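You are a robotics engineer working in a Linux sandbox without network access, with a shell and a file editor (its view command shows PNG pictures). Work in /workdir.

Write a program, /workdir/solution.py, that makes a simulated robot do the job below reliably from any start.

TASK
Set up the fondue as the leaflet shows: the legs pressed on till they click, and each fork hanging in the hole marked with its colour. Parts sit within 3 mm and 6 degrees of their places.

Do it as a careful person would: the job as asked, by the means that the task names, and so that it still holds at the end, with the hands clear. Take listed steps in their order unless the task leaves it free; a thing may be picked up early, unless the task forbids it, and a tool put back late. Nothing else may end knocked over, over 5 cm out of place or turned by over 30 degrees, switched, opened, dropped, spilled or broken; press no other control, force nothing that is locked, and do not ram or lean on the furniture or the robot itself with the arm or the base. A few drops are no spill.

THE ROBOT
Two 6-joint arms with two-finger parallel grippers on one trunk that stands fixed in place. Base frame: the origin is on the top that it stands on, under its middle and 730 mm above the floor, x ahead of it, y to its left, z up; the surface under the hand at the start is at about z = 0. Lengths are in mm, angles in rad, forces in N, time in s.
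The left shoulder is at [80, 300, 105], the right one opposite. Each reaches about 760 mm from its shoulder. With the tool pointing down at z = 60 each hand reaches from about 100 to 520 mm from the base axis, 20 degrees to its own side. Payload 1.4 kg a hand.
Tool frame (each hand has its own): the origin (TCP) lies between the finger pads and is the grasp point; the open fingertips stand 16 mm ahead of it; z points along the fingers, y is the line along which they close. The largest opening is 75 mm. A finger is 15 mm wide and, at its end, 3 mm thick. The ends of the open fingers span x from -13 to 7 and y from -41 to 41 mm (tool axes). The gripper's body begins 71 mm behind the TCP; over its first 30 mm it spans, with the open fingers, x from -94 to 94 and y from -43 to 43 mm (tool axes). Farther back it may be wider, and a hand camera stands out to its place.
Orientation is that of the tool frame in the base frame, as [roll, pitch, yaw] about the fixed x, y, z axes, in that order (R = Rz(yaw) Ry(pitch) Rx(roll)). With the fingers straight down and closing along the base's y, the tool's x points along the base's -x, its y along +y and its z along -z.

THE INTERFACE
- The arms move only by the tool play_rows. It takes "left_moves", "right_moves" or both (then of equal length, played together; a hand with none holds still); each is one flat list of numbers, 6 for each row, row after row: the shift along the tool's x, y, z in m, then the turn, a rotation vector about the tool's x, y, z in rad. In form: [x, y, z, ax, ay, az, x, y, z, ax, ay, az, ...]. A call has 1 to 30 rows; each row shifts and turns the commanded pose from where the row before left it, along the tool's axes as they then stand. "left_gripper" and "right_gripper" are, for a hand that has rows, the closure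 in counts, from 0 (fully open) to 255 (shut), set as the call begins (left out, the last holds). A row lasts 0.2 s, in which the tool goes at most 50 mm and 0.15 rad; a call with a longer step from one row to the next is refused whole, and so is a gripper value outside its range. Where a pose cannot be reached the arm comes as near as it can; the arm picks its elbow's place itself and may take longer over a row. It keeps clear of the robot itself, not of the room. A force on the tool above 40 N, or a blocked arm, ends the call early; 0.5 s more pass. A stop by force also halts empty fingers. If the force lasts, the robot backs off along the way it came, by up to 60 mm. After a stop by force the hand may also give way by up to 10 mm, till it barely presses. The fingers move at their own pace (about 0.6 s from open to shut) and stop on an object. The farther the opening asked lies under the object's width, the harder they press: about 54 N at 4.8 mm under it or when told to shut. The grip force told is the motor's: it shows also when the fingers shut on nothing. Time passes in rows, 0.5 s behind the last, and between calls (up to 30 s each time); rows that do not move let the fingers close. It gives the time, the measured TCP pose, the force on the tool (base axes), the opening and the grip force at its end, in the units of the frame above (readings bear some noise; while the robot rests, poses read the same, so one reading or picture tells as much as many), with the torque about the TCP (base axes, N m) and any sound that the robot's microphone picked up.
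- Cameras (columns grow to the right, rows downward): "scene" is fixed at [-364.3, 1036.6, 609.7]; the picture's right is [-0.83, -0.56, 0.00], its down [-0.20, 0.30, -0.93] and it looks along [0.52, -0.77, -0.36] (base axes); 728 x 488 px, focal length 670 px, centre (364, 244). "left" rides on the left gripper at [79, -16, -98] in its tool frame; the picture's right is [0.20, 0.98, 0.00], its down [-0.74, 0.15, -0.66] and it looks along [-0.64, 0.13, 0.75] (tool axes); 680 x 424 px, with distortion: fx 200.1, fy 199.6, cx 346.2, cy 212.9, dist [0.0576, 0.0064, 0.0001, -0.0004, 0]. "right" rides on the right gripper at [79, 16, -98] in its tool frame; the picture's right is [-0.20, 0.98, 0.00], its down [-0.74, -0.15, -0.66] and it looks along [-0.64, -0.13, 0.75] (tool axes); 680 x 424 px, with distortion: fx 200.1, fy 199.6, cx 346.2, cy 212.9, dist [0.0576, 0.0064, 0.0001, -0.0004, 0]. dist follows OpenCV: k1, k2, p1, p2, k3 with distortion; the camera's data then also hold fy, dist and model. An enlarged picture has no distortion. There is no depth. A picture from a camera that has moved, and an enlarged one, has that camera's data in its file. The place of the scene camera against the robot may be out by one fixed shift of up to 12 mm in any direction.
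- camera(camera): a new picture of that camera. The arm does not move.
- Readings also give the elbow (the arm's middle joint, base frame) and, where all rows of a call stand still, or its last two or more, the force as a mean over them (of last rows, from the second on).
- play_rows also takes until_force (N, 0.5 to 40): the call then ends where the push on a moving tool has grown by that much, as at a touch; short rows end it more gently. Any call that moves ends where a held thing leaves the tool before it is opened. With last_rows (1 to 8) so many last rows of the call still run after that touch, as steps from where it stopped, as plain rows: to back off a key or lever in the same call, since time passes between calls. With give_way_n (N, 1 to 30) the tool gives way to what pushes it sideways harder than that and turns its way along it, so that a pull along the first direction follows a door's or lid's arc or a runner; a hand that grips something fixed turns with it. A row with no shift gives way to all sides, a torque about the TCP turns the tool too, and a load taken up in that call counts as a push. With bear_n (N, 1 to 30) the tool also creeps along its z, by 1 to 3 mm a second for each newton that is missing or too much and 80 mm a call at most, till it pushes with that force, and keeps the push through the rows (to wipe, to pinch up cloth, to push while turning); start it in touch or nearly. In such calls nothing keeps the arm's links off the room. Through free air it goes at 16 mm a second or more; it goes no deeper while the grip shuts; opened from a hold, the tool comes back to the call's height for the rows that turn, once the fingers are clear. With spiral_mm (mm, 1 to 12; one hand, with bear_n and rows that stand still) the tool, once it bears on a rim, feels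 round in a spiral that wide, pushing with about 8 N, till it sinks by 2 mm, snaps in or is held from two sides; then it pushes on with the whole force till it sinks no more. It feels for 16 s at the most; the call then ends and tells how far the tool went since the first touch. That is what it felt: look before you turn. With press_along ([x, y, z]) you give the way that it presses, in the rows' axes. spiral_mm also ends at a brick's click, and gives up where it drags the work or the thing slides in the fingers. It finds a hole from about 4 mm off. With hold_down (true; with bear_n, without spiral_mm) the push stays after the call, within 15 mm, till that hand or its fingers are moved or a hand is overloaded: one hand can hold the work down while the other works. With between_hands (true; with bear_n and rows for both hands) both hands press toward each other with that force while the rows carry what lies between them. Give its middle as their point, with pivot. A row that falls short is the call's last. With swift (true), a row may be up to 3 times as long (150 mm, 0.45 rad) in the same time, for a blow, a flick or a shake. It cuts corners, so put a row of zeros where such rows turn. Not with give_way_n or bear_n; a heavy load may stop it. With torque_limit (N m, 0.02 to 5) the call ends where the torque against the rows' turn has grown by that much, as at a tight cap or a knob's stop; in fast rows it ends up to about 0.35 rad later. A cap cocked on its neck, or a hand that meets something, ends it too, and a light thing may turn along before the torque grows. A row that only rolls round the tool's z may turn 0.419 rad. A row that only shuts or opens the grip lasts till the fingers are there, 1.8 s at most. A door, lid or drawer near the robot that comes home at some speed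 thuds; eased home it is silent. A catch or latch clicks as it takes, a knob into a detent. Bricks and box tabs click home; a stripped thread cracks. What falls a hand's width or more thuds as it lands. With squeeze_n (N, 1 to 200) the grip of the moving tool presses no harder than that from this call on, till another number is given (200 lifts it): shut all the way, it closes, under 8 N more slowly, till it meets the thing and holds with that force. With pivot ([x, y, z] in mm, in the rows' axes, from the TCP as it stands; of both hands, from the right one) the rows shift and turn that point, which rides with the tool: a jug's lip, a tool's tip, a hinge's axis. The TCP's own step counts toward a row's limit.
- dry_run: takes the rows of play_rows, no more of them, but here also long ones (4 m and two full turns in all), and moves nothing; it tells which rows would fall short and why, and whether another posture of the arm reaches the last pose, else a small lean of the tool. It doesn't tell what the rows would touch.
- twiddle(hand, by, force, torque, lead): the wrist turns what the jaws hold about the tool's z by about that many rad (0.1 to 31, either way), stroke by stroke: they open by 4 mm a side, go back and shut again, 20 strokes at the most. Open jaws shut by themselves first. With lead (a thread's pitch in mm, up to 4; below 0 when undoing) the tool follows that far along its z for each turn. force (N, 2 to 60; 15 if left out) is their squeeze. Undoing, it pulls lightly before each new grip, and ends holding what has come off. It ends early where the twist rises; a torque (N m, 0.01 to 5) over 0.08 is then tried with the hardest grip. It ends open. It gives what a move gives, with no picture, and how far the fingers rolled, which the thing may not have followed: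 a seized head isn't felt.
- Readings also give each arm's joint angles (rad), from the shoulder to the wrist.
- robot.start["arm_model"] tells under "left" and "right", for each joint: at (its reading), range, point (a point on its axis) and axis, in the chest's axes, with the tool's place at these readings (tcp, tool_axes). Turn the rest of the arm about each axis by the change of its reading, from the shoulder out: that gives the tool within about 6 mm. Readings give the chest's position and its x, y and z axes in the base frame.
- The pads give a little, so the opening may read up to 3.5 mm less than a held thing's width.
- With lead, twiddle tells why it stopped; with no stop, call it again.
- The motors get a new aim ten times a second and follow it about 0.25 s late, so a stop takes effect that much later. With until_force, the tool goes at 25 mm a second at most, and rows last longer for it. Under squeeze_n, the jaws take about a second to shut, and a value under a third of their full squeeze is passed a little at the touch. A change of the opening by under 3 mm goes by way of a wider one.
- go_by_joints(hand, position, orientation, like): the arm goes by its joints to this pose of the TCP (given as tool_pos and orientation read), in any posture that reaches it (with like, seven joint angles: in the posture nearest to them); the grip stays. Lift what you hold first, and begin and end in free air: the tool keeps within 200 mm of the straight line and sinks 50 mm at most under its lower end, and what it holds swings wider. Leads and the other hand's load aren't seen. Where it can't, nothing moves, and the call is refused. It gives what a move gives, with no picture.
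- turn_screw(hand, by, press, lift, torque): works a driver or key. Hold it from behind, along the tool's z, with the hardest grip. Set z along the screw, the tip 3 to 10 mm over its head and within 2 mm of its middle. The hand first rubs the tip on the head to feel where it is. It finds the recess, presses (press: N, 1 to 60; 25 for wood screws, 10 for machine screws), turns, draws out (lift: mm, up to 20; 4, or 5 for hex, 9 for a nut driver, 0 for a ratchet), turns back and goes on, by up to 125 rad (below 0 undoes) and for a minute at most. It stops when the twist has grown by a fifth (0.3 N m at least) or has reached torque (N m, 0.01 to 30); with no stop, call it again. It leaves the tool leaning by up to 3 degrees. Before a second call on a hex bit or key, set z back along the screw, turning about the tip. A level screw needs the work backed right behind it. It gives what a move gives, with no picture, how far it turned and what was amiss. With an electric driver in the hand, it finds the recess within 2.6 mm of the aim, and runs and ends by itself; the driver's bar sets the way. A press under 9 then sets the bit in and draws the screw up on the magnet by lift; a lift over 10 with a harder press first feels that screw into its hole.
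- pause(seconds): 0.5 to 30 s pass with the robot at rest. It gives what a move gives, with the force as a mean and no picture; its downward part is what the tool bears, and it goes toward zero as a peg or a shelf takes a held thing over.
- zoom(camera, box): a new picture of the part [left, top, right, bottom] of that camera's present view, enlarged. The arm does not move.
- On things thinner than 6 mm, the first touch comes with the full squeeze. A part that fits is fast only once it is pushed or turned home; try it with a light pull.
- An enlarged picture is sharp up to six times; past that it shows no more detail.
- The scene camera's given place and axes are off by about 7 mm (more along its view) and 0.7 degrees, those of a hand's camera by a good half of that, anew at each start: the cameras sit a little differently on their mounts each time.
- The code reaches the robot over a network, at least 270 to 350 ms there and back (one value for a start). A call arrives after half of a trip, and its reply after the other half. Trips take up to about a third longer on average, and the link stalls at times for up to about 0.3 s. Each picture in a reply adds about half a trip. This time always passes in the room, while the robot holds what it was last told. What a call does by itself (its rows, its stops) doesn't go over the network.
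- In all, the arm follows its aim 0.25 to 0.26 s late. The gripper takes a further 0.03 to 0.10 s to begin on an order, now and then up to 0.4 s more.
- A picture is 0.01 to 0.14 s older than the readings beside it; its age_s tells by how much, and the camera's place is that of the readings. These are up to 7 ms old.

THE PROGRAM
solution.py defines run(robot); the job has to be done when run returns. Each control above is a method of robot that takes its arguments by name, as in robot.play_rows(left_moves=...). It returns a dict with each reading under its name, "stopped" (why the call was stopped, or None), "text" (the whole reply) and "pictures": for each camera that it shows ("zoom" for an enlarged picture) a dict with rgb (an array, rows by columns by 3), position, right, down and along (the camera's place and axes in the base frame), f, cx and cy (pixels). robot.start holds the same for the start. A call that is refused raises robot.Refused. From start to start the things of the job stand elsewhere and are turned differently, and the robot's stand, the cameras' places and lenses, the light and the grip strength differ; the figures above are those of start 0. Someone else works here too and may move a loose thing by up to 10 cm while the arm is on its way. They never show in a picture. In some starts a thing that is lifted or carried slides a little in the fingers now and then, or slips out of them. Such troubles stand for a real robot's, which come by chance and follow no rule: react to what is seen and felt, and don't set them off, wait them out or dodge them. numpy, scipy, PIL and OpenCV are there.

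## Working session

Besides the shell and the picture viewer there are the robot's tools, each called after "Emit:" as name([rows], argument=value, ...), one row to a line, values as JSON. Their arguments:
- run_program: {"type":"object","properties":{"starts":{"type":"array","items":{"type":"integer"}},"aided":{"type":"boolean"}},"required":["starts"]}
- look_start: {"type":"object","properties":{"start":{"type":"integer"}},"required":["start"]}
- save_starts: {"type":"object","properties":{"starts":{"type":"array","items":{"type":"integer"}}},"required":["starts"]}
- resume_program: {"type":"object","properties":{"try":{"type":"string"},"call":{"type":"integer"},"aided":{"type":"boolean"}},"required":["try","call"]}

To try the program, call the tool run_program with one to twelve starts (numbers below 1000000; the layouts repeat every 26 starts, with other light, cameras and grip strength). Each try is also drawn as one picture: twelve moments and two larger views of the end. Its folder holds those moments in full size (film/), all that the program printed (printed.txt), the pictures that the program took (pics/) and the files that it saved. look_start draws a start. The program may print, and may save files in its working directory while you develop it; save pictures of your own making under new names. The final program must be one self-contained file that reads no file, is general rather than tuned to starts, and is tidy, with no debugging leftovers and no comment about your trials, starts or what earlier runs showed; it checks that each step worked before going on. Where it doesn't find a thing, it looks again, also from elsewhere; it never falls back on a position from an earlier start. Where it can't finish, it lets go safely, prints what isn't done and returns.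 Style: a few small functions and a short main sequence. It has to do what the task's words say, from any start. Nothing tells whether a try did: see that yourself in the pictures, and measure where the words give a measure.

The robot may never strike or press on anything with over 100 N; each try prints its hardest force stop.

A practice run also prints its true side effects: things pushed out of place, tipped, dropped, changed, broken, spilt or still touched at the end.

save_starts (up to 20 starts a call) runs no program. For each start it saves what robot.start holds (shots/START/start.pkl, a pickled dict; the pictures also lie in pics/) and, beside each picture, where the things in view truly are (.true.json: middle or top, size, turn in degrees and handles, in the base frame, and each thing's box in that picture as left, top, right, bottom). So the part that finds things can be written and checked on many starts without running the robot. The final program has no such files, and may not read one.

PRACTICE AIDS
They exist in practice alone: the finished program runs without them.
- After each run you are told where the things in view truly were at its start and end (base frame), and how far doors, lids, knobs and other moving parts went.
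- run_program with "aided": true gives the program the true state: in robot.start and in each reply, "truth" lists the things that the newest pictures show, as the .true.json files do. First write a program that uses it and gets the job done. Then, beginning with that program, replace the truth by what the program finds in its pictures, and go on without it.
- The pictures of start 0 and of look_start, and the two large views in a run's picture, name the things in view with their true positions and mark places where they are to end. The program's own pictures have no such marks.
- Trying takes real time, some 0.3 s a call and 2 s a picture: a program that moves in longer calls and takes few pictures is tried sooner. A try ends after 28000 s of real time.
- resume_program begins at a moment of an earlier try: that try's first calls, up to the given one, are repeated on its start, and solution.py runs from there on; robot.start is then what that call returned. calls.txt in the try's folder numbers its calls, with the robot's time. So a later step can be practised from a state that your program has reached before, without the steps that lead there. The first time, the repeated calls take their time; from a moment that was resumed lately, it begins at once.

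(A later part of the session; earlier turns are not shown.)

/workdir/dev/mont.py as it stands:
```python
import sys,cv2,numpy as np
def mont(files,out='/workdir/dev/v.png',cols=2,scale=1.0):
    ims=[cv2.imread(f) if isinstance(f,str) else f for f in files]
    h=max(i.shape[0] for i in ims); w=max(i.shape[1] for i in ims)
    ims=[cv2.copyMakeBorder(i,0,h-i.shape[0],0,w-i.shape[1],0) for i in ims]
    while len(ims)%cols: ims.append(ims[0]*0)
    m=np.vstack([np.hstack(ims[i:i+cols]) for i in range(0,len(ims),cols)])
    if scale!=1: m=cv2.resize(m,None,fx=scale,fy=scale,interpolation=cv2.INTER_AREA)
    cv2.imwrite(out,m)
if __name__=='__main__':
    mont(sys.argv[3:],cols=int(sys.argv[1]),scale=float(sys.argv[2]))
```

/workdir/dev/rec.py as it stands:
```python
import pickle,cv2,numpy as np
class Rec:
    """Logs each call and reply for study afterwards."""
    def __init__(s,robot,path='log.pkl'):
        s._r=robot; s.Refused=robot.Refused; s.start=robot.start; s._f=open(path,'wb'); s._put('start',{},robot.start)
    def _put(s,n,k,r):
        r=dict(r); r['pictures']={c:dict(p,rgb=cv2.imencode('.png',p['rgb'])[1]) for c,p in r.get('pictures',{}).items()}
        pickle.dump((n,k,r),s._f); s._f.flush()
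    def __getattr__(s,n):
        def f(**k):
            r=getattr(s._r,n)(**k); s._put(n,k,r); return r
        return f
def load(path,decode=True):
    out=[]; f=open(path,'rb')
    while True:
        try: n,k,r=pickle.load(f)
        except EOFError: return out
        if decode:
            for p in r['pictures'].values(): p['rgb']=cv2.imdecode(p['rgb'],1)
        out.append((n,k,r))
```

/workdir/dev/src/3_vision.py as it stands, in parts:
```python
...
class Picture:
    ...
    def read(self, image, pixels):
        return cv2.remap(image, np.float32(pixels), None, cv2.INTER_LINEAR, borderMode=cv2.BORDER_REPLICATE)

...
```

```bash
cd /workdir; tail -n +60 runs/029_start105/debug.txt | head -70 | cut -c1-170; echo ------; tail -n +66 runs/029_start113/debug.txt | head -70 | cut -c1-170
```

```text
TROUBLE stopped in row 12 (left hand): the held thing left the tool; the commanded pose is now the measured one
== cup
  route 1 ends [27.7 79.5] lack 0.0
  route 0 ends [88.3 53.7] lack 0.0
  route 0 ends [50.4 73.9] lack 0.0
spot cup [292.4 106.1  11. ] 0 +
 grip left (5, 33) cost 2.84 h28
  route 0 ends [71.1 88.1] lack 0.0
  route 0 ends [79.5 24.9] lack 0.4
   fit 5 c102 cup OK n29 s0.97 u10 [ 5.9 10.9 -6.7  1.1  1.4  0.  -0.2] 1.0px/mm
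   fit 6 c104 cup OK n53 s0.89 u13 [ 5.8  7.2 -7.  -0.9 -1.4  0.  -0.4] 4.2px/mm
  settle [-1.   0.6 -0.9  0.2 -0.   0.2] bias [ 0.6  0.8 -2.5  0.2  0.7 -0.8] F [ 2.1 -1.8  0.4]
   fit 7 c107 cup OK n42 s0.83 u5 [ 0.8  0.5 -1.3 -0.4  0.1 -0.6 -0.3] 5.8px/mm
  settle [ 1.4 -1.2  1.3 -0.5 -0.2 -0.1] bias [ 0.3  1.6 -1.8  1.3  0.4 -0.3] F [-2.8  1.7  0.5]
  settle [ 0.9 -2.6  1.3 -0.4 -0.1  0.2] bias [ 1.5  1.6 -0.2  2.   0.8 -0.2] F [-0.5 -0.2  0.8]
  settle [ 0.9 -2.1  1.5 -0.4 -0.   0.1] bias [2.7 1.9 1.3 2.4 1.7 0.4] F [ 1.2 -1.1  1.7]
  settle [ 1.1 -0.7  1.4 -0.4 -0.1  0.2] bias [ 2.6  3.2  1.4  3.4  1.9 -0.6] F [-0.8  0.8  0.7]
   fit 8 c113 cup OK n37 s0.86 u5 [ 0.2  1.3 -0.9  0.2  0.1  0.4 -0.2] 6.0px/mm
 at grasp [-1.3  1.6 -2.1 -0.6 -0.3  0.5]
 opening 0.0
TROUBLE the grip missed it
== cup
 grip left (0, 0) cost inf h24
TROUBLE no grip suits it
== cup
 grip left (0, 0) cost inf h24
TROUBLE no grip suits it
== cup
 grip left (0, 0) cost inf h24
TROUBLE no grip suits it
== cup
 grip left (0, 0) cost inf h24
TROUBLE no grip suits it
== cup
 grip left (0, 0) cost inf h24
TROUBLE no grip suits it
== cup
 grip left (0, 0) cost inf h24
TROUBLE no grip suits it
== cup
 grip left (0, 0) cost inf h24
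TROUBLE no grip suits it
== cup
 grip left (0, 0) cost inf h24
TROUBLE no grip suits it
== cup
 grip left (0, 0) cost inf h24
TROUBLE no grip suits it
== cup
 grip left (0, 0) cost inf h24
TROUBLE no grip suits it
TROUBLE cup, tea light, leg, leg, leg, leg, ring, pot, blue fork, green fork, yellow fork, red fork
  route 0 ends [30.4 81.3] lack 0.0
------
== cup
  route 1 ends [67.2 83.6] lack 0.0
  route 0 ends [88.4 63.1] lack 0.0
  route 0 ends [63.6 80.2] lack 0.0
spot cup [252.4  58.3  11. ] 3 +
 grip left (5, 40) cost 2.67 h28
  route 0 ends [78.1 88.3] lack 0.0
  route 0 ends [83.7 24.9] lack 0.2
   fit 8 c106 cup OK n38 s1.00 u4 [ 4.3  8.3 -3.6  0.2 -0.3  0.3 -0.1] 1.2px/mm
   fit 9 c108 cup OK n45 s0.89 u11 [ 2.6  5.8 -6.1 -2.2  1.   0.4 -0.5] 4.7px/mm
  settle [ 0.5  0.  -0.3 -0.   0.1  0.1] bias [-0.5 -1.9 -0.  -1.2 -0.5 -0. ] F [-0.5  1.9 -0.3]
   fit 10 c111 cup OK n39 s0.72 u5 [ 1.   1.5 -0.7  0.1  0.1  0.3 -0.3] 6.2px/mm
  settle [-1.   0.8  1.3  0.1  0.1  0. ] bias [-0.4 -0.5 -0.4 -2.6 -1.  -0.1] F [-0.7  0.6  0.5]
   fit 11 c114 cup OK n35 s0.77 u3 [ 1.1 -0.   0.3  0.1 -0.1  0.1 -0.1] 6.5px/mm
 at grasp [ 2.  -1.2 -0.9  0.2  0.   0.1]
 opening 0.0
TROUBLE the grip missed it
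== cup
 grip left (2, 25) cost 9.78 h28
  route 1 ends [28.  25.6] lack 0.0
   fit 12 c124 cup OK n29 s0.90 u1 [-2.5  1.5 -0.6  0.3  0.3  0.4 -0. ] 1.2px/mm
   fit 13 c126 cup OK n76 s0.87 u4 [ 0.8 -2.6  1.5 -0.2  0.   0.1  0.6] 4.9px/mm
  settle [-0.1 -0.1 -1.1  0.2 -0.  -0. ] bias [-0.2 -2.   0.  -2.8 -0.9  0.8] F [ 0.6 -1.4 -0.7]
   fit 14 c129 cup OK n75 s0.84 u1 [ 0.4  0.1  0.  -0.1 -0.1  0.5 -0.1] 6.4px/mm
  settle [ 0.7 -0.5  1.4 -0.2  0.2  0.1] bias [-0.3 -1.1  0.1 -2.5  0.2 -0.6] F [-0.2 -0.2  0.5]
   fit 15 c132 cup OK n76 s0.80 u3 [ 0.8  0.3  0.1 -0.1 -0.   0.1 -0.1] 6.4px/mm
 at grasp [ 0.5  1.  -1.4 -0.2  0.2  0.3]
 opening 0.0
TROUBLE the grip missed it
== cup
 grip left (4, 41) cost 6.35 h28
  route 1 ends [23.4 24.9] lack 0.0
   fit 16 c142 cup OK n54 s0.87 u0 [0.3 0.7 0.  0.  0.4 0.2 0. ] 1.3px/mm
   fit 17 c142 tea light OK n110 s0.85 u3 [ 3.1  2.  -2.3  0.7  0.9 -0.2 -0.2] 1.2px/mm
   fit 18 c144 cup OK n46 s0.80 u2 [-2.5  2.6 -0.4 -0.1  0.1 -0.5 -0.2] 5.1px/mm
  settle [-1.2 -0.1 -0.2 -0.1  0.1 -0.1] bias [ 0.8 -0.9 -0.6 -2.4  0.7  0.9] F [ 0.8 -0.8 -0.4]
   fit 19 c147 cup OK n41 s0.85 u2 [ 0.4 -0.9  0.2 -0.1 -0.2 -0.1  0.1] 6.2px/mm
  settle [ 0.2 -0.1  1.2 -0.1 -0.3 -0.1] bias [ 0.9  0.6 -0.9 -2.3  1.4  1.6] F [-1.3  1.5 -0.1]
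   fit 20 c150 cup OK n39 s0.85 u1 [ 0.5  0.4 -0.2  0.1 -0.1 -0.2 -0.3] 6.6px/mm
 at grasp [-0.1 -0.6 -1.5  0.  -0.3 -0.3]
 opening 0.0
TROUBLE the grip missed it
== cup
 grip left (5, 44) cost 4.82 h28
  route 1 ends [22.  24.6] lack 0.0
   fit 21 c160 cup OK n31 s0.77 u1 [-2.1  1.1 -1.7 -0.   0.4 -0.5 -0.2] 1.3px/mm
   fit 22 c162 cup OK n44 s0.89 u2 [-2.2 -2.3 -0.6 -0.   0.  -0.2 -0.3] 4.7px/mm
  settle [ 0.7 -0.5 -0.9 -0.   0.1 -0.3] bias [ 0.5 -0.9 -0.1 -2.1  1.3  2.7] F [-0.1 -0.7  0. ]
   fit 23 c165 cup OK n39 s0.72 u7 [ 1.2  0.4  0.7  0.  -0.2  0.1  0.3] 6.2px/mm
  settle [ 0.8 -1.  -0.3  0.1  0.  -0. ] bias [ 0.2 -2.3  1.3 -2.   0.8  2.5] F [ 0.2  0.6 -0.6]
   fit 24 c168 cup OK n35 s0.77 u1 [ 0.4  0.3 -0.1  0.1 -0.  -0.  -0.2] 6.3px/mm
 at grasp [-1.1 -0.9  0.1  0.2 -0.  -0.1]
 opening 0.0
TROUBLE the grip missed it
== cup
 grip left (5, 0) cost 4.21 h28
  route 1 ends [24.3 24.5] lack 0.0
   fit 25 c178 cup OK n30 s0.70 u0 [-1.4  1.  -0.7  0.1  0.3  0.2 -0.1] 1.3px/mm
   fit 26 c180 cup OK n42 s0.83 u0 [-0.2 -1.7 -0.1 -0.  -0.1  0.2 -0. ] 4.7px/mm
  settle [ 0.2  0.4 -0.8 -0.3 -0.   0. ] bias [ 0.4 -3.2  1.7 -2.4  1.9  2.6] F [-1.2  2.  -0.6]
   fit 27 c183 cup OK n39 s0.77 u3 [ 0.5  0.3  0.5 -0.  -0.2  0.3  0.4] 6.2px/mm
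  settle [ 0.5  0.2  0.3  0.2 -0.1  0.3] bias [-0.  -2.4  0.9 -1.2  1.7  0.6] F [-0.2  1.1 -0.7]
   fit 28 c186 cup OK n37 s0.73 u0 [ 0.   0.1 -0.2  0.  -0.1 -0.5 -0.1] 6.3px/mm
 at grasp [-0.9  0.  -0.6  0.3 -0.1 -0.2]
 opening 0.0
TROUBLE the grip missed it
== cup
 grip left (3, 26) cost 3.22 h28
  route 1 ends [24.4 25.2] lack 0.0
   fit 29 c196 cup OK n30 s0.70 u2 [-1.9 -1.3 -2.1 -0.4  0.  -0.4 -0.2] 1.3px/mm
```

```bash
cd /workdir; cat dev/src/3_vision.py; cat dev/debug.py; cat dev/fm.py; cat dev/t27.py
```

```text
# ---------------------------------------------------------------- seeing

HUES = {'brown': (19, 8, .3), 'gold': (37, 11, .62), 'tan': (22, 22, .25), 'yellow': (51, 10, .3),
        'green': (133, 25, .25), 'blue': (224, 20, .3), 'red': (-4, 12, .3)}    # hue, its spread, least saturation
TONES = {'warm': (1, -.5, -.5), 'cool': (-1, .5, .5), 'gilt': (0, 1, -1), 'dim': (-.1, -.1, -.1),    # weights of R, G, B
         'yellow': (.3, .7, -1), 'green': (-.7, 1, -.3), 'blue': (-.7, -.3, 1), 'red': (.7, -1, .3)}
CELL = 4
TABLE = np.stack(np.meshgrid(np.arange(-80, 600, CELL), np.arange(-960, 720, CELL), 0, indexing='ij'), -1)[:, :, 0]


def ramp(value, width):
    return np.clip(.5 + value / width, 0, 1)


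class Picture:
    """A picture of a hand camera, with the state of the arm at which it was taken."""

    def __init__(self, arm, shot):
        self.arm, self.q, self.opening = arm, arm.q, arm.opening
        self.rgb = shot['rgb'].astype(np.float32) / arm.white
        self.focal, self.centre = shot['f'], np.float32([shot['cx'], shot['cy']]) - .5
        self.size = np.array(self.rgb.shape[1::-1])
        self.free = np.pad(np.ones(self.size[::-1] - 6, np.float32), 3)
        palm = np.array([[x, y, z] for x in (-95, 7) for y in (-62, 62) for z in (-55, -110)])
        hand = [np.vstack(finger_edges(self.opening, side)) for side in (-1, 1)] + [palm]
        for points in hand:
            hull = cv2.convexHull(self.project(apply(inv(arm.mount()), points)).astype(np.int32))
            cv2.fillConvexPoly(self.free, hull, 0)
            cv2.polylines(self.free, [hull], True, 0, int(4 + self.focal / 80))

    def pose(self, x=None):
        return self.arm.pose(x, self.q) @ self.arm.mount(x)

    def project(self, points):
        return points[..., :2] / np.maximum(points[..., 2:], 1) * self.focal + self.centre

    def read(self, image, pixels):
        return cv2.remap(image, np.float32(pixels), None, cv2.INTER_LINEAR, borderMode=cv2.BORDER_REPLICATE)

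    def colour(self, name):
        """How well each pixel has that colour, from 0 to 1."""
        hue, saturation, value = cv2.split(cv2.cvtColor(cv2.GaussianBlur(self.rgb, (0, 0), .7), cv2.COLOR_RGB2HSV))
        if name in HUES:
            middle, spread, least = HUES[name]
            match = ramp(spread - abs((hue - middle + 180) % 360 - 180), 4) * ramp(saturation - least, .2)
            return match * ramp(value - 35, 20) * self.free
        ground = cv2.medianBlur(np.clip(value, 1, 255).astype(np.uint8), 91)
        match = ramp(.5 - value / ground, .3) if name == 'black' else ramp(value / ground - 1.3, .3)
        return match * ramp(.4 * value + 10 - saturation * value * 1.5, 20) * self.free

    def matches(self, spots, stances):
        """For each stance, how well the colours fit a thing at each place of the table; about 1 at best."""
        view, planes, rim = inv(self.pose()), {}, 60
        colours = {name: self.colour(name) for name in {spot[0] for spot in spots}}
        rows, columns = TABLE.shape[:2]
        wide = np.moveaxis(np.mgrid[-rim:rows + rim, -rim:columns + rim], 0, -1) * CELL + TABLE[0, 0, :2]
        wide = (wide @ view[:3, :2].T + view[:3, 3]).astype(np.float32)
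        for stance in stances:
            match = np.zeros((rows, columns), np.float32)
            for name, weight, points in spots:
                for x, y, z in np.round(apply(stance, points) / CELL).astype(int) + [rim, rim, 0]:
                    if (name, z) not in planes:
                        pixels = self.project(wide + np.float32(view[:3, 2] * z * CELL))
                        planes[name, z] = self.read(colours[name], pixels)
                    match += weight / len(points) * planes[name, z][x:x + rows, y:y + columns]
            yield match


def scan(pictures, spots, stances, allowed):
    """Yields the poses on the table at which the pictures show these colours, the best first."""
    votes = np.zeros(allowed.shape, np.float32)
    for picture in pictures:
        for vote, match in zip(votes, picture.matches(spots, stances)):
            vote += np.clip(match - .15, 0, None) ** 2
    votes *= allowed
    best = votes.max(0)
    while best.max() > .2:
        row, column = np.unravel_index(best.argmax(), best.shape)
        DEBUG('candidate', TABLE[row, column], round(float(best.max()), 2))  #DEV
        yield shift(*TABLE[row, column]) @ stances[votes[:, row, column].argmax()]
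        best[norm(TABLE - TABLE[row, column], axis=-1) < 25] = 0


Edge = namedtuple('Edge', 'points normals tones line')


def trace(picture, view, corners, tone, count):
    """Evenly spaced points on a line of corners, with its normals in the picture and its tone."""
    pixels = picture.project(apply(view, corners))
    sides = np.diff(pixels, axis=0)
    length = np.r_[0, np.cumsum(norm(sides, axis=1))]
    count = int(np.clip(length[-1] / 3, 6, count))
    at = (np.arange(count) + .5) / count * length[-1]
    sides = sides[np.clip(np.searchsorted(length, at) - 1, 0, None)]
    return Edge(np.stack([np.interp(at, length, c) for c in corners.T], -1),
                sides[:, ::-1] * [1, -1] / (norm(sides, axis=1, keepdims=True) + 1e-9),
                np.tile(TONES.get(tone, (0, 0, 0)), (count, 1)), np.zeros(count, int))


def join(lines):
    return Edge(*map(np.concatenate, zip(*(edge._replace(line=edge.line + i) for i, edge in enumerate(lines)))))


def outline(picture, view, kind, screens):
    """The points of a thing's outlines that neither the hand, nor one of the blocks, nor the thing itself hides."""
    lines = []
    for tone, points in kind.outlines:
        pixels = picture.project(apply(view, points)).astype(np.float32)
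        hull = cv2.convexHull(pixels, returnPoints=False).ravel()
        lines.append(trace(picture, view, points[np.r_[hull, hull[0]]], tone, 40 + np.ptp(points, axis=0).max()))
    edge = join(lines)
    edge.points[:, :2] *= np.interp(edge.points[:, 2:], *kind.waist)
    seen = apply(view, edge.points)
    keep = (picture.read(picture.free, picture.project(seen[None]))[0] > .5) & (seen[:, 2] > 20)
    if keep.any():
        screens = screens + [core(b._replace(pose=picture.pose() @ view @ b.pose)) for b in kind.blocks]
        along = np.geomspace(1, 300, 60)[:, None]
        rays = seen[keep] * np.clip(1 - along / norm(seen[keep], axis=1), 0, 1)[..., None]
        keep[keep] = (gaps(apply(picture.pose(), rays), screens).min(-1) > .3 + .015 * along).all(0)
    return Edge(*(field[keep] for field in edge))


def contrast(inner, outer, tones):
    """How much more of its tone an edge has inside than outside; any other difference counts a little."""
    change = (inner - outer) / (inner + outer + 30) * 2
    return (change * tones).sum(-1) + abs(change).sum(-1) * np.where(tones.any(-1), .025 * np.ptp(tones, axis=-1), .1)


def roam(picture, view, edge, cov):
    """Searches the likely steps from a predicted view for the one that lays the outline on edges."""
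    root, steps = np.linalg.cholesky(cov), np.zeros((1, 6))
    few = Edge(*(field[::len(field) // 100 + 1] for field in edge))
    trials = picture.project(apply(view @ as_pose(RANDOM.normal(size=(50, 6)) @ root.T), few.points))
    blur, spread = np.median(trials.std(0)), 1.3
    while blur * spread > 1.5:
        width = np.clip(blur * spread / 4, 1.5, 5 * picture.focal / norm(view[:3, 3]))
        soft = cv2.GaussianBlur(picture.rgb, (0, 0), width / 2)
        steps = np.vstack([steps, np.resize(steps, (1000, 6)) + RANDOM.normal(0, spread, (1000, 6))])
        pixels = picture.project(apply(view @ as_pose(steps @ root.T), few.points))
        inner, outer = (picture.read(soft, pixels + way * width * few.normals) for way in (-1, 1))
        score = (np.tanh(contrast(inner, outer, few.tones) / .2) * picture.read(picture.free, pixels)).mean(1)
        steps = steps[np.argsort(.003 * (steps ** 2).sum(1) - score)[:15]]
        spread *= .5
    return root @ steps[0]


def nearest_edges(picture, pixels, edge, reach):
    """How far along its normal each point is from an edge of its tone, and whether there is one."""
    along = np.arange(-reach - 4, reach + 4.1, .5)
    lines = pixels[:, None] + edge.normals[:, None] * along[:, None]
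    aside = edge.normals[:, None, ::-1] * [1, -1]
    strip = np.mean([picture.read(picture.rgb, lines + k * aside) for k in (-1, 0, 1)], 0)
    strip = gaussian_filter1d(strip, 1.2, axis=1)
    inner, outer, along = strip[:, :-6], strip[:, 6:], along[3:-3]
    strength = contrast(inner, outer, edge.tones[:, None])
    best = (strength * np.exp(-.5 * (along / reach) ** 2)).argmax(1)
    weight = (norm(inner - outer, axis=2) * np.maximum(strength, 0)) ** 2 * (abs(along - along[best, None]) < 2.1)
    offset = (weight * along).sum(1) / (weight.sum(1) + 1e-9)
    return offset, (strength[np.arange(len(best)), best] > .04) & (abs(offset) < reach + 1)


def fit(belief, picture, function, edges_at):
    """Fits an outline to the picture and gives the evidence for it: above 0 if it fits, 0 if it is hidden.

    A fit that holds is told to the belief.
    """
    view, slope, cov = belief.predict(function)
    cov = cov + np.diag(np.square([.1, .1, .1, .001, .001, .001]))
    edge = edges_at(view)
    if len(edge.points) < 12:
        return 0
    scale = picture.focal / np.median(apply(view, edge.points)[:, 2])
    noise = np.hypot(.4, .15 * scale)
    step = np.r_[roam(picture, view, edge, cov), 0]          # the last number: how much too wide the outline looks
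    prior = inv(block_diag(cov, (.7 * noise) ** 2))
    for reach in (6, 4, 3, 3):
        edge = edges_at(view @ as_pose(step[:6]))
        if len(edge.points) < 12:
            return 0
        pixels = picture.project(apply(view @ as_pose(step[:6] + 1e-5 * np.eye(7, 6, -1)), edge.points))
        pull = np.c_[((pixels[1:] - pixels[0]) * edge.normals).sum(-1).T / 1e-5, np.ones(len(edge.points))]
        offset, found = nearest_edges(picture, pixels[0], edge, reach * noise)
        wanted = offset + pull[:, :6] @ step[:6]
        for _ in range(4):
            miss = (wanted - pull @ step) / noise
            weight = found / (1 + (2 * miss / reach) ** 2) ** 2
            share = np.bincount(edge.line, weight)[edge.line] / np.bincount(edge.line)[edge.line]
            weight *= (share > .25 * (reach < 4)) / noise ** 2 / max(2, len(found) / 40)
            after = inv(prior + pull.T * weight @ pull)
            step = after @ (pull.T * weight @ wanted)
    votes = np.where(edge.tones.any(-1), 1, .5)
    support, surprise = np.average(found & (abs(miss) < 2.5), weights=votes), step @ prior @ step
    evidence = votes.sum() * (support * (surprise < 30) - min(.5, .3 + 15 / len(found)))
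    REPORT(picture, view, step, edge, offset, found & (abs(miss) < 2.5), support, surprise, evidence > 0, scale)  #DEV
    if evidence > 0:
        belief.update(slope, cov, step[:6], after[:6, :6])
    return evidence


def REPORT(*a): pass  #DEV
def DEBUG(*a): pass  #DEV


import sys, os, time, traceback
sys.path.insert(0,'/workdir/dev')
np.set_printoptions(precision=1,suppress=True,linewidth=220,legacy='1.25') if int(np.__version__[0])>1 else np.set_printoptions(precision=1,suppress=True,linewidth=220)
DEG=np.array([1,1,1,57.3,57.3,57.3]); _N=[0]; _F=[None]; _run=run; _C=[0]
def DEBUG(*a): print(*a,file=_F[0],flush=True)
def overlay(picture,view,step,edge,offset,ok):
    im=picture.rgb.clip(0,255).astype(np.uint8)[...,::-1].copy()
    cv2.drawContours(im,cv2.findContours((picture.free<.5).astype(np.uint8),cv2.RETR_LIST,cv2.CHAIN_APPROX_SIMPLE)[0],-1,(160,90,0),1)
    for u,o in zip(picture.project(apply(view@as_pose(step[:6]),edge.points)),ok): cv2.circle(im,tuple(int(v) for v in np.round(u*8)),10,(0,255,0) if o else (255,0,255),-1,cv2.LINE_AA,3)
    return im
def REPORT(picture,view,step,edge,offset,ok,support,surprise,good,scale):
    if picture.name=='fingers' or picture in _T[0].views: return
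    _N[0]+=1; im=overlay(picture,view,step,edge,offset,ok); cv2.putText(im,'%d %s %.2f'%(_N[0],picture.name,support),(5,18),0,.6,(0,255,255),2); cv2.imwrite('fits/%d.jpg'%_N[0],im,[1,92])
    DEBUG('   fit',_N[0],'c%d'%_C[0],picture.name,'OK' if good else 'BAD','n%d s%.2f u%.0f'%(len(ok),support,surprise),step*np.r_[DEG,1],'%.1fpx/mm'%scale)
_T=[None]; _init=Table.__init__
def _keep(self,robot): _T[0]=self; _init(self,robot)
Table.__init__=_keep
_find,_plan,_install=find_kit,plan,install; _R=[None]; _K={}
def find_kit(table):
    import state,glob
    if _R[0].start['t']>1:
        f=glob.glob('/workdir/runs/%s/state_%s_*.pkl'%tuple(_FROM.split(':')))[0]; old=state.restore(globals(),f,_R[0]); DEBUG('resumed',f)
        table.__dict__.update(old.__dict__); table.board=table.things[0]
    else: table.kit=_find(table); table.done=0
    return table.kit
def plan(*kit): return _plan(*kit)[_T[0].done:]
def _stamp(r): return '%.0f'%r['t']
def install(table,job):
    import state
    _R[0].pause(seconds=.5); state.save(globals(),table,'state_%d_%s.pkl'%(_C[0],_stamp(_K['last']))); DEBUG('#### job',table.done,'call',_C[0],'t',_K['last']['t'])
    r=_install(table,job); table.done+=1; return r
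def run(robot):
    from rec import Rec
    class Count(Rec):
        def _put(s,n,k,r):
            _C[0]+=n!='start'; Rec._put(s,n,k,r)
            if 't' in r: _K['last']=r
            for key in r:
                if not key.startswith(('left_','right_','chest','stops so')) and key not in('t','text','pictures','truth') and 'joints allow' not in key and r[key] and n=='play_rows': DEBUG('   !! c%d'%_C[0],key,r[key])
    if robot.start['t']>1:
        import pickle; robot.start['pictures']={c:dict(p,rgb=cv2.imdecode(p['rgb'],1)) for c,p in pickle.load(open('/workdir/runs/%s/log.pkl'%_FROM.split(':')[0],'rb'))[2]['pictures'].items()}
    os.makedirs('fits',exist_ok=True); _F[0]=open('debug.txt','w'); t0=time.time(); _R[0]=Count(robot)
    try: _run(_R[0])
    except Exception: DEBUG(traceback.format_exc()); print(traceback.format_exc()[-200:])
    print('real %.0fs cpu %.0fs'%(time.time()-t0,time.process_time()))
_offset=offset
def offset(job,seat):
    m=_offset(job,seat); a=job.thing.carrier
    if isinstance(a,Arm):
        s=(job.thing.pose()-a.pose()@a.mount())[:2,3]; s/=norm(s); m[:2]=m[:2]@s,m[1]*s[0]-m[0]*s[1]
    return m
_observe,_picture=Table.observe,Arm.picture
def _obs(t,p,thing):
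    import pickle
    f=lambda x: inv(p.pose(x))@thing.pose(x); v0,_,cov=t.belief.predict(f); ok=_observe(t,p,thing)
    if p not in t.views and ok and _R[0]:
        with open('fits.log','ab') as o: pickle.dump(dict(n=_N[0],name=thing.name,call=p.call,white=p.arm.white,free=cv2.imencode('.png',p.free.astype(np.uint8))[1],focal=p.focal,centre=p.centre,before=v0,cov=cov,view=f(t.belief.x),camera=p.pose(),ok=ok,held=p.arm.held is thing,screens=[tuple(b) for b in t.blocks([thing])]),o)
    return ok
def _pic(arm,*a):
    p=_picture(arm,*a); p.call=_C[0]; return p
Table.observe,Arm.picture=_obs,_pic
import sys,glob; sys.path.insert(0,'/workdir/dev')
from mont import mont
r=sorted(glob.glob('/workdir/runs/*'+sys.argv[1]))[-1]; n=sys.argv[2:]
mont([f'{r}/fits/{i}.jpg' for i in n],cols=2 if len(n)<5 else 3,scale=1 if len(n)<5 else .7)
import sys,glob,numpy as np
from rec import load
for r in sorted(sum(([x[:-8] for x in glob.glob('../runs/'+a+'*/log.pkl')] for a in sys.argv[1:]),[])):
    L=load(r+'/log.pkl',False); first={}; done=set()
    for i,(n,k,rep) in enumerate(L):
        for t in rep.get('truth') or []:
            nm=t['name']; p=np.array(t['centre'])
            if nm in('fondue board','burner cup','tea light','pot ring','fondue pot','peg board','fork holder','ring rest') and nm not in done:
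                if nm in first and np.linalg.norm(p-first[nm][0])>12:
                    done.add(nm)
                    if abs(p[2]-first[nm][0][2])<2: print(r[8:],nm,first[nm],'->',p,i)
                first[nm]=p,i
```

```bash
cd /workdir/dev; python3 fm.py 029_start113 4 5 8 9 11 15
```

```text
(no output)
```

View /workdir/dev/v.png

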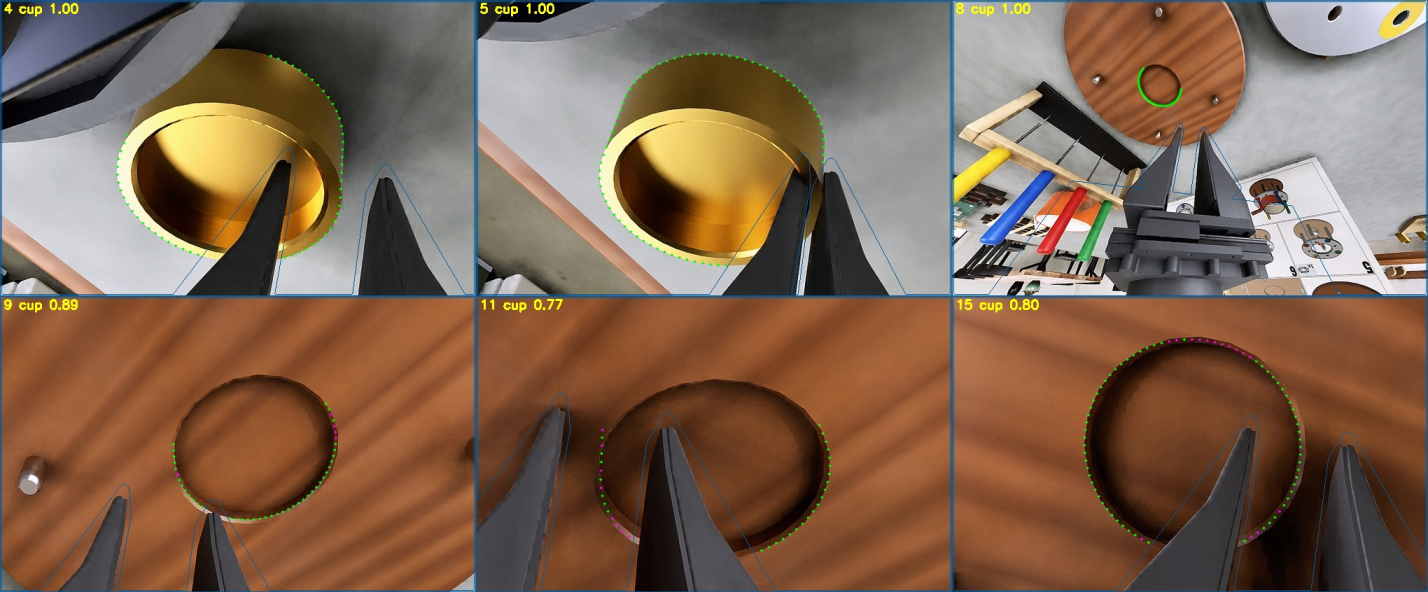

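```bash
cd /workdir/dev; cat > t30.py <<'E'
import sys,glob,numpy as np
from rec import load
for r in sorted(sum(([x[:-8] for x in glob.glob('../runs/'+a+'*/log.pkl')] for a in sys.argv[1:]),[])):
    try:
        if 'left the tool' not in open(r+'/debug.txt').read(): continue
    except: continue
    L=load(r+'/log.pkl',False); 
    for i,(n,k,rep) in enumerate(L):
        if 'left the tool' in str(rep.get('stopped')):
            s='left' if 'left_moves' in k else 'right'
            j=max(j for j in range(i) if L[j][1].get(s+'_gripper',0)==255)
            print(r[8:],i,rep['stopped'][:20],'t since grip %.1f'%(rep['t']-L[j][2]['t']),'open',L[j][2][s+'_opening'],'->',rep[s+'_opening'],'moved',np.round(np.array(rep[s+'_tool_pos'])-L[j][2][s+'_tool_pos']),rep.get('heard'))
E
python3 t30.py 0; grep -h -B60 "TROUBLE stopped in row.*left the tool" ../runs/0*/debug.txt | grep -E "^==" | sort | uniq -c
```

```text
027_start100 790 stopped in row 2 (ri t since grip 48.6 open 13.0 -> 0.0 moved [ 106. -227.   32.] None
029_start105 77 stopped in row 12 (l t since grip 3.3 open 3.8 -> 0.0 moved [-1. -0. 26.] None
029_start113 81 stopped in row 7 (le t since grip 6.4 open 3.9 -> 0.0 moved [ 53.  -4. 100.] None
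029_start116 452 stopped in row 9 (le t since grip 45.3 open 46.4 -> 0.0 moved [  18. -207.   94.] None
029_start119 360 stopped in row 16 (l t since grip 4.1 open 46.5 -> 0.0 moved [ 1.  0. 44.] None
029_start120 515 stopped in row 16 (r t since grip 4.4 open 6.5 -> 0.0 moved [ 1.  1. 44.] None
      2 == cup
      1 == pot
      1 == ring
```

```bash
cd /workdir; for r in runs/02[5-9]*; do echo -n "$(basename $r):$(grep -c SLID $r/debug.txt)/$(grep -c '^#### job' $r/debug.txt) "; done; echo; for r in 027_start100 029_start116 029_start119 029_start120; do echo "--- $r"; grep -n -B14 -A22 "TROUBLE stopped in row.*left the tool" runs/$r/debug.txt | grep -v -E "route|settle|   fit|!!|SHORT" | cut -c1-150; done
```

```text
025_start32:0/1 026_start53:0/12 026_start56:0/0 026_start57:0/12 026_start58:0/2 026_start59:0/10 026_start60:0/11 026_start61:0/12 026_start62:0/4 026_start63:0/12 026_start64:0/12 026_start66:0/12 026_start75:0/7 027_start100:2/9 027_start102:0/10 027_start103:3/12 027_start82:2/10 027_start91:5/11 027_start93:6/11 027_start94:2/9 027_start95:10/11 027_start96:0/10 027_start97:4/12 027_start98:0/9 027_start99:0/9 028_start104:5/12 028_start105:15/11 028_start106:2/12 028_start107:4/12 028_start108:1/12 028_start110:2/12 028_start111:5/12 028_start112:3/11 028_start114:5/12 028_start118:8/12 028_start120:4/11 028_start127:6/12 029_start105:0/1 029_start108:1/12 029_start109:3/12 029_start112:5/12 029_start113:0/1 029_start114:3/12 029_start115:3/12 029_start116:2/12 029_start117:3/12 029_start119:3/12 029_start120:2/12 029_start121:2/12 
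--- 027_start100
1751-  sees board [263, 229] 
1753- hover [ 0.4 -0.6 76.2 -0.1  0.1  0. ]
1754- down to 66 [ 1.6  1.1 70.   1.2 -0.3 -0.1] F [-1.5  1.6  5.6]
1755-TROUBLE it does not go into its seat
1761:TROUBLE stopped in row 2 (right hand): the held thing left the tool; the commanded pose is now the measured one
1762-TROUBLE blue fork, green fork, yellow fork, red fork
--- 029_start116
917-  sees board [90, 79] 
919- hover [-0.3 -0.9 14.5  0.2  0.1 -0.1]
923:TROUBLE stopped in row 9 (left hand): the held thing left the tool; the commanded pose is now the measured one
924-== ring
927-candidate [256 108   0] 4.15
928-spot ring [256.  108.   85.8] 0 ++
929- grip left (6, 39) cost 0.82 h12
937- at grasp [-0.3 -0.5  0.6 -0.1 -0.1 -0.1]
938- opening 46.8
942-  sees ring [171, 149, 130] 
--- 029_start119
629-#### job 6 call 342 t 599.9
630-== ring
631- grip left (6, 42) cost 1.64 h12
638- at grasp [-0.8  1.3 -0.4 -0.2  0.   0. ]
639- opening 46.5
643:TROUBLE stopped in row 16 (left hand): the held thing left the tool; the commanded pose is now the measured one
644-== ring
647-candidate [356 296   0] 4.16
648-spot ring [356. 296.  14.] 5 ++
649- grip left (7, 41) cost 0.93 h12
656- at grasp [-1.3  0.1 -0.1  0.1 -0.2  0.2]
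657- opening 47.3
661-  sees ring [134, 116, 101] 
--- 029_start120
1114- at grasp [ 0.2 -0.2  1.2 -0.1 -0.1  0.1]
1115- opening 6.5
1119:TROUBLE stopped in row 16 (right hand): the held thing left the tool; the commanded pose is now the measured one
1120-== pot
1123-TROUBLE the arm cannot get there
1124-== pot
1127-candidate [ 392 -272    0] 0.47
1128-spot pot [ 392. -272.    0.] 70 ++
1129- grip right (8, 44) cost 9.49 h66
1138- at grasp [ 1.1  0.4 -0.1 -0.4  0.3  0.2]
1139- opening 5.0
```

```bash
cd /workdir/dev; cat > t31.py <<'E'
import sys,glob,numpy as np
from rec import load
L=load('../runs/'+sys.argv[1]+'/log.pkl',False); a,b=int(sys.argv[2]),int(sys.argv[3]); nm=sys.argv[4]
for i in range(a,min(b,len(L))):
    n,k,rep=L[i]
    s=sys.argv[5]
    print(i,n,{x:(len(v)//6 if 'moves' in x else v) for x,v in k.items() if x not in('like','position','orientation')},rep.get('t'),rep.get(s+'_tool_pos'),rep.get(s+'_opening'),rep.get(s+'_ft_force'),[(t['name'][:9],t['centre'],t.get('tilt')) for t in rep.get('truth') or [] if nm in t['name']])
E
python3 t31.py 027_start100 784 795 fork right | cut -c1-250; python3 t31.py 029_start116 446 466 "pot ring" left | cut -c1-220;  python3 t31.py 029_start113 78 100 "cup" left | cut -c1-220 | grep -v dry_run; sed -n 915,942p ../runs/029_start116/debug.txt | cut -c1-150
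```

```text
784 play_rows {'right_moves': 9} 1457.9 [181.2, -7.6, 241.9] 13.0 [-1.1, -0.7, -0.6] [('fondue fo', [366.0, -168.0, 89.0], 0), ('fondue fo', [280.0, -184.0, 89.0], 0), ('fondue fo', [409.0, -160.0, 89.0], 0), ('fondue fo', [183.0, 0.0, 172.0], 4)]
785 zoom {'camera': 'right', 'box': [239, 99, 445, 227]} None None None None [('fondue fo', [366.0, -168.0, 89.0], 0), ('fondue fo', [280.0, -184.0, 89.0], 0), ('fondue fo', [409.0, -160.0, 89.0], 0), ('fondue fo', [183.0, 0.0, 172.0], 4)]
786 zoom {'camera': 'right', 'box': [180, 0, 434, 158]} None None None None [('fondue fo', [366.0, -168.0, 89.0], 0), ('fondue fo', [280.0, -184.0, 89.0], 0), ('fondue fo', [409.0, -160.0, 89.0], 0), ('fondue fo', [183.0, 0.0, 172.0], 4)]
787 play_rows {'right_moves': 18} 1464.8 [181.4, -8.9, 235.4] 13.0 [-1.5, 1.6, 5.6] [('fondue fo', [366.0, -168.0, 89.0], 0), ('fondue fo', [280.0, -184.0, 89.0], 0), ('fondue fo', [409.0, -160.0, 89.0], 0), ('fondue fo', [183.0, 0.0, 166.0], 5)]
788 dry_run {'right_moves': 13} None None None None [('fondue fo', [366.0, -168.0, 89.0], 0), ('fondue fo', [280.0, -184.0, 89.0], 0), ('fondue fo', [409.0, -160.0, 89.0], 0), ('fondue fo', [183.0, 0.0, 166.0], 5)]
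789 play_rows {'right_moves': 30} 1472.8 [284.6, -238.4, 268.4] 0.0 [1.5, -0.8, 0.6] [('fondue fo', [366.0, -168.0, 89.0], 0), ('fondue fo', [280.0, -184.0, 89.0], 0), ('fondue fo', [409.0, -160.0, 89.0], 0), ('fondue fo', [282.0, -227.0, 82.0], 24),
790 play_rows {'right_moves': 5} 1473.9 [285.7, -237.3, 267.4] 0.0 [0.5, -1.1, 0.3] [('fondue fo', [366.0, -168.0, 89.0], 0), ('fondue fo', [280.0, -184.0, 89.0], 0), ('fondue fo', [409.0, -160.0, 89.0], 0), ('fondue fo', [286.0, -324.0, 7.0], 90), (
791 go_by_joints {'hand': 'right'} 1475.0 [285.8, -237.4, 267.4] 0.0 [1.5, 0.6, 1.8] [('fondue fo', [366.0, -168.0, 89.0], 0), ('fondue fo', [280.0, -184.0, 89.0], 0), ('fondue fo', [409.0, -160.0, 89.0], 0), ('fondue fo', [286.0, -323.0, 7.0], 90), 
792 dry_run {'right_moves': 6} None None None None [('fondue fo', [366.0, -168.0, 89.0], 0), ('fondue fo', [280.0, -184.0, 89.0], 0), ('fondue fo', [409.0, -160.0, 89.0], 0), ('fondue fo', [286.0, -323.0, 7.0], 90), ('fork hold', [345.0, -172.0, 43.0
793 play_rows {'right_moves': 16} 1479.7 [276.3, -484.1, 265.4] 0.0 [0.9, 1.7, 0.2] [('fondue fo', [366.0, -168.0, 89.0], 0), ('fondue fo', [280.0, -184.0, 89.0], 0), ('fondue fo', [409.0, -160.0, 89.0], 0), ('fondue fo', [286.0, -323.0, 7.0], 90)]
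446 play_rows {'left_moves': 9} 796.5 [310.4, 172.3, 114.9] 46.4 [1.9, -0.7, -3.6] [('pot ring', [258.0, 114.0, 103.0], 0)]
447 zoom {'camera': 'left', 'box': [0, 0, 425, 265]} None None None None [('pot ring', [258.0, 114.0, 103.0], 0)]
448 zoom {'camera': 'left', 'box': [93, 0, 415, 200]} None None None None [('pot ring', [258.0, 114.0, 103.0], 0)]
449 play_rows {'left_moves': 9} 801.1 [309.1, 172.9, 115.4] 46.4 [-1.3, -0.4, -4.0] [('pot ring', [257.0, 114.0, 104.0], 1)]
450 zoom {'camera': 'left', 'box': [0, 0, 425, 265]} None None None None [('pot ring', [257.0, 114.0, 104.0], 1)]
451 zoom {'camera': 'left', 'box': [96, 0, 418, 200]} None None None None [('pot ring', [257.0, 114.0, 104.0], 1)]
452 play_rows {'left_moves': 9} 805.6 [310.8, 172.1, 117.4] 0.0 [-0.1, 0.4, 0.4] [('pot ring', [255.0, 112.0, 90.0], 0)]
453 go_by_joints {'hand': 'left'} 806.7 [308.5, 169.7, 118.5] 0.0 [0.5, -1.5, -1.5] [('pot ring', [255.0, 112.0, 90.0], 0)]
454 play_rows {'left_moves': 3, 'left_gripper': 255} 808.1 [308.4, 169.6, 119.4] 0.0 [-0.2, -0.9, -1.8] [('pot ring', [255.0, 112.0, 90.0], 0)]
455 play_rows {'left_moves': 1} 809.1 [307.9, 169.7, 119.5] 0.0 [-2.6, 1.2, -2.2] [('pot ring', [255.0, 112.0, 90.0], 0)]
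456 play_rows {'left_moves': 3, 'left_gripper': 201} 810.7 [308.2, 170.0, 119.4] 16.0 [1.4, -0.4, 1.3] [('pot ring', [255.0, 112.0, 90.0], 0)]
457 play_rows {'left_moves': 7} 813.0 [307.6, 170.8, 154.3] 16.0 [-3.5, 1.8, -2.9] [('pot ring', [255.0, 112.0, 90.0], 0)]
458 dry_run {'left_moves': 9} None None None None [('pot ring', [255.0, 112.0, 90.0], 0)]
459 play_rows {'left_moves': 15} 817.1 [237.4, 181.3, 260.4] 16.0 [1.3, 1.0, 0.7] [('pot ring', [255.0, 112.0, 90.0], 0)]
460 zoom {'camera': 'left', 'box': [0, 0, 680, 424]} None None None None [('pot ring', [255.0, 112.0, 90.0], 0)]
461 dry_run {'left_moves': 12} None None None None [('pot ring', [255.0, 112.0, 90.0], 0)]
462 play_rows {'left_moves': 21} 823.0 [186.3, 151.3, 245.1] 16.0 [0.6, -1.7, -1.3] [('pot ring', [255.0, 112.0, 90.0], 0)]
463 zoom {'camera': 'left', 'box': [0, 0, 680, 424]} None None None None [('pot ring', [255.0, 112.0, 90.0], 0)]
464 play_rows {'left_moves': 3, 'left_gripper': 17} 826.0 [186.5, 150.7, 245.9] 69.7 [-1.1, -0.5, -1.3] [('pot ring', [255.0, 112.0, 90.0], 0)]
465 dry_run {'left_moves': 1} None None None None [('pot ring', [255.0, 112.0, 90.0], 0)]
78 play_rows {'left_moves': 11} 149.4 [-3.2, -111.3, 60.5] 3.9 [0.2, -0.3, -3.0] [('burner cu', [-13.0, -90.0, 35.0], 1)]
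79 zoom {'camera': 'left', 'box': [234, 131, 389, 228]} None None None None [('burner cu', [-13.0, -90.0, 35.0], 1)]
81 play_rows {'left_moves': 30} 152.8 [49.3, -114.9, 134.0] 0.0 [0.7, 5.8, -1.1] [('burner cu', [16.0, -117.0, 10.0], 0)]
82 go_by_joints {'hand': 'left'} 153.8 [50.8, -114.8, 134.2] 0.0 [-0.7, 6.1, -2.7] [('burner cu', [16.0, -117.0, 10.0], 0)]
83 play_rows {'left_moves': 3, 'left_gripper': 255} 155.2 [50.2, -115.0, 134.2] 0.0 [0.1, 2.1, -1.4] [('burner cu', [16.0, -117.0, 10.0], 0)]
84 play_rows {'left_moves': 1} 156.3 [50.7, -115.0, 134.2] 0.0 [0.1, 3.0, -1.0] [('burner cu', [16.0, -117.0, 10.0], 0)]
85 play_rows {'left_moves': 3, 'left_gripper': 201} 157.9 [50.6, -115.2, 134.5] 16.1 [0.0, 3.1, -0.4] [('burner cu', [16.0, -117.0, 10.0], 0)]
86 play_rows {'left_moves': 7} 160.1 [51.4, -115.5, 170.6] 16.1 [0.7, 7.3, -4.0] [('burner cu', [16.0, -117.0, 10.0], 0)]
88 play_rows {'left_moves': 30} 167.3 [299.0, 463.3, 262.4] 16.1 [0.3, -1.9, -2.5] [('burner cu', [16.0, -117.0, 10.0], 0)]
89 play_rows {'left_moves': 1} 168.3 [279.7, 481.2, 264.3] 16.1 [0.4, -0.4, 0.3] [('burner cu', [16.0, -117.0, 10.0], 0)]
91 play_rows {'right_moves': 27} 174.9 [279.4, 481.3, 264.5] 16.1 [-1.6, -1.2, -3.0] [('burner cu', [16.0, -117.0, 10.0], 0)]
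92 zoom {'camera': 'right', 'box': [0, 0, 680, 424]} None None None None [('burner cu', [16.0, -117.0, 10.0], 0)]
94 play_rows {'right_moves': 18} 180.1 [279.3, 481.5, 264.7] 16.1 [-1.2, -1.8, -2.3] [('burner cu', [16.0, -117.0, 10.0], 0)]
95 zoom {'camera': 'right', 'box': [0, 0, 680, 424]} None None None None [('burner cu', [16.0, -117.0, 10.0], 0)]
97 play_rows {'right_moves': 21} 186.5 [279.3, 481.8, 264.9] 16.1 [-0.4, -1.6, -2.9] [('burner cu', [16.0, -117.0, 10.0], 0)]
98 play_rows {'left_moves': 3, 'left_gripper': 187} 188.0 [279.0, 482.1, 265.0] 20.0 [1.0, 0.0, 0.2] [('burner cu', [16.0, -117.0, 10.0], 0)]
   fit 548 c451 leg OK n36 s0.78 u0 [-0.2 -0.1 -0.   0.  -0.  -0.2 -0. ] 2.7px/mm
   fit 549 c451 leg OK n54 s1.00 u1 [ 0.1 -0.  -0.1  0.1  0.   0.4 -0.3] 1.9px/mm
  sees board [90, 79] 
   fit 550 c451 board OK n74 s1.00 u1 [ 0.   0.1 -0.  -0.   0.  -0.   0.1] 1.8px/mm
 hover [-0.3 -0.9 14.5  0.2  0.1 -0.1]
   !! c452 stopped stopped in row 9 (left hand): the held thing left the tool; the commanded pose is now the measured one
   !! c452 stopped in row 9 (left hand) the held thing left the tool; the commanded pose is now the measured one
  SHORT False stopped in row 9 (left hand): the held thing left the tool; the commanded pose is now the measured one
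TROUBLE stopped in row 9 (left hand): the held thing left the tool; the commanded pose is now the measured one
== ring
  route 0 ends [42.2 76.8] lack 0.0
  route 0 ends [76.9 77.2] lack 0.0
candidate [256 108   0] 4.15
spot ring [256.  108.   85.8] 0 ++
 grip left (6, 39) cost 0.82 h12
  route 0 ends [77.1 35.1] lack 0.0
   fit 551 c473 ring OK n435 s0.92 u1 [-1.  -1.1 -0.8  0.1  0.3 -0.2 -0.2] 2.4px/mm
  settle [-0.1  0.8  0.7 -0.2 -0.  -0.2] bias [-0.7 -1.8 -1.9  1.8  0.  -0. ] F [-1.1  0.7 -1.2]
   fit 552 c476 ring OK n426 s0.94 u3 [ 0.8  0.6 -0.  -0.  -0.1  0.2 -0.1] 2.7px/mm
  settle [-0.5  1.8  0.6 -0.1  0.  -0.2] bias [-1.2  0.3 -3.1  0.9  0.3  0.3] F [0.5 0.3 0.6]
  settle [-0.7 -0.8 -0.5 -0.  -0.1 -0.1] bias [-0.1  0.3 -3.7  2.   0.6  2. ] F [-1.3  0.   0.1]
   fit 553 c480 ring OK n393 s0.96 u0 [-0.3 -0.1 -0.1  0.   0.  -0.  -0. ] 2.8px/mm
 at grasp [-0.3 -0.5  0.6 -0.1 -0.1 -0.1]
 opening 46.8
   fit 554 c483 ring OK n382 s0.94 u1 [ 0.7 -0.3  0.1 -0.   0.  -1.  -0. ] 3.0px/mm
   fit 555 c483 ring OK n382 s0.94 u1 [ 0.7 -0.3  0.1 -0.   0.  -1.  -0. ] 3.0px/mm
   fit 556 c483 ring OK n382 s0.94 u0 [ 0.7 -0.3  0.1 -0.   0.  -1.  -0. ] 3.0px/mm
  sees ring [171, 149, 130] 
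```

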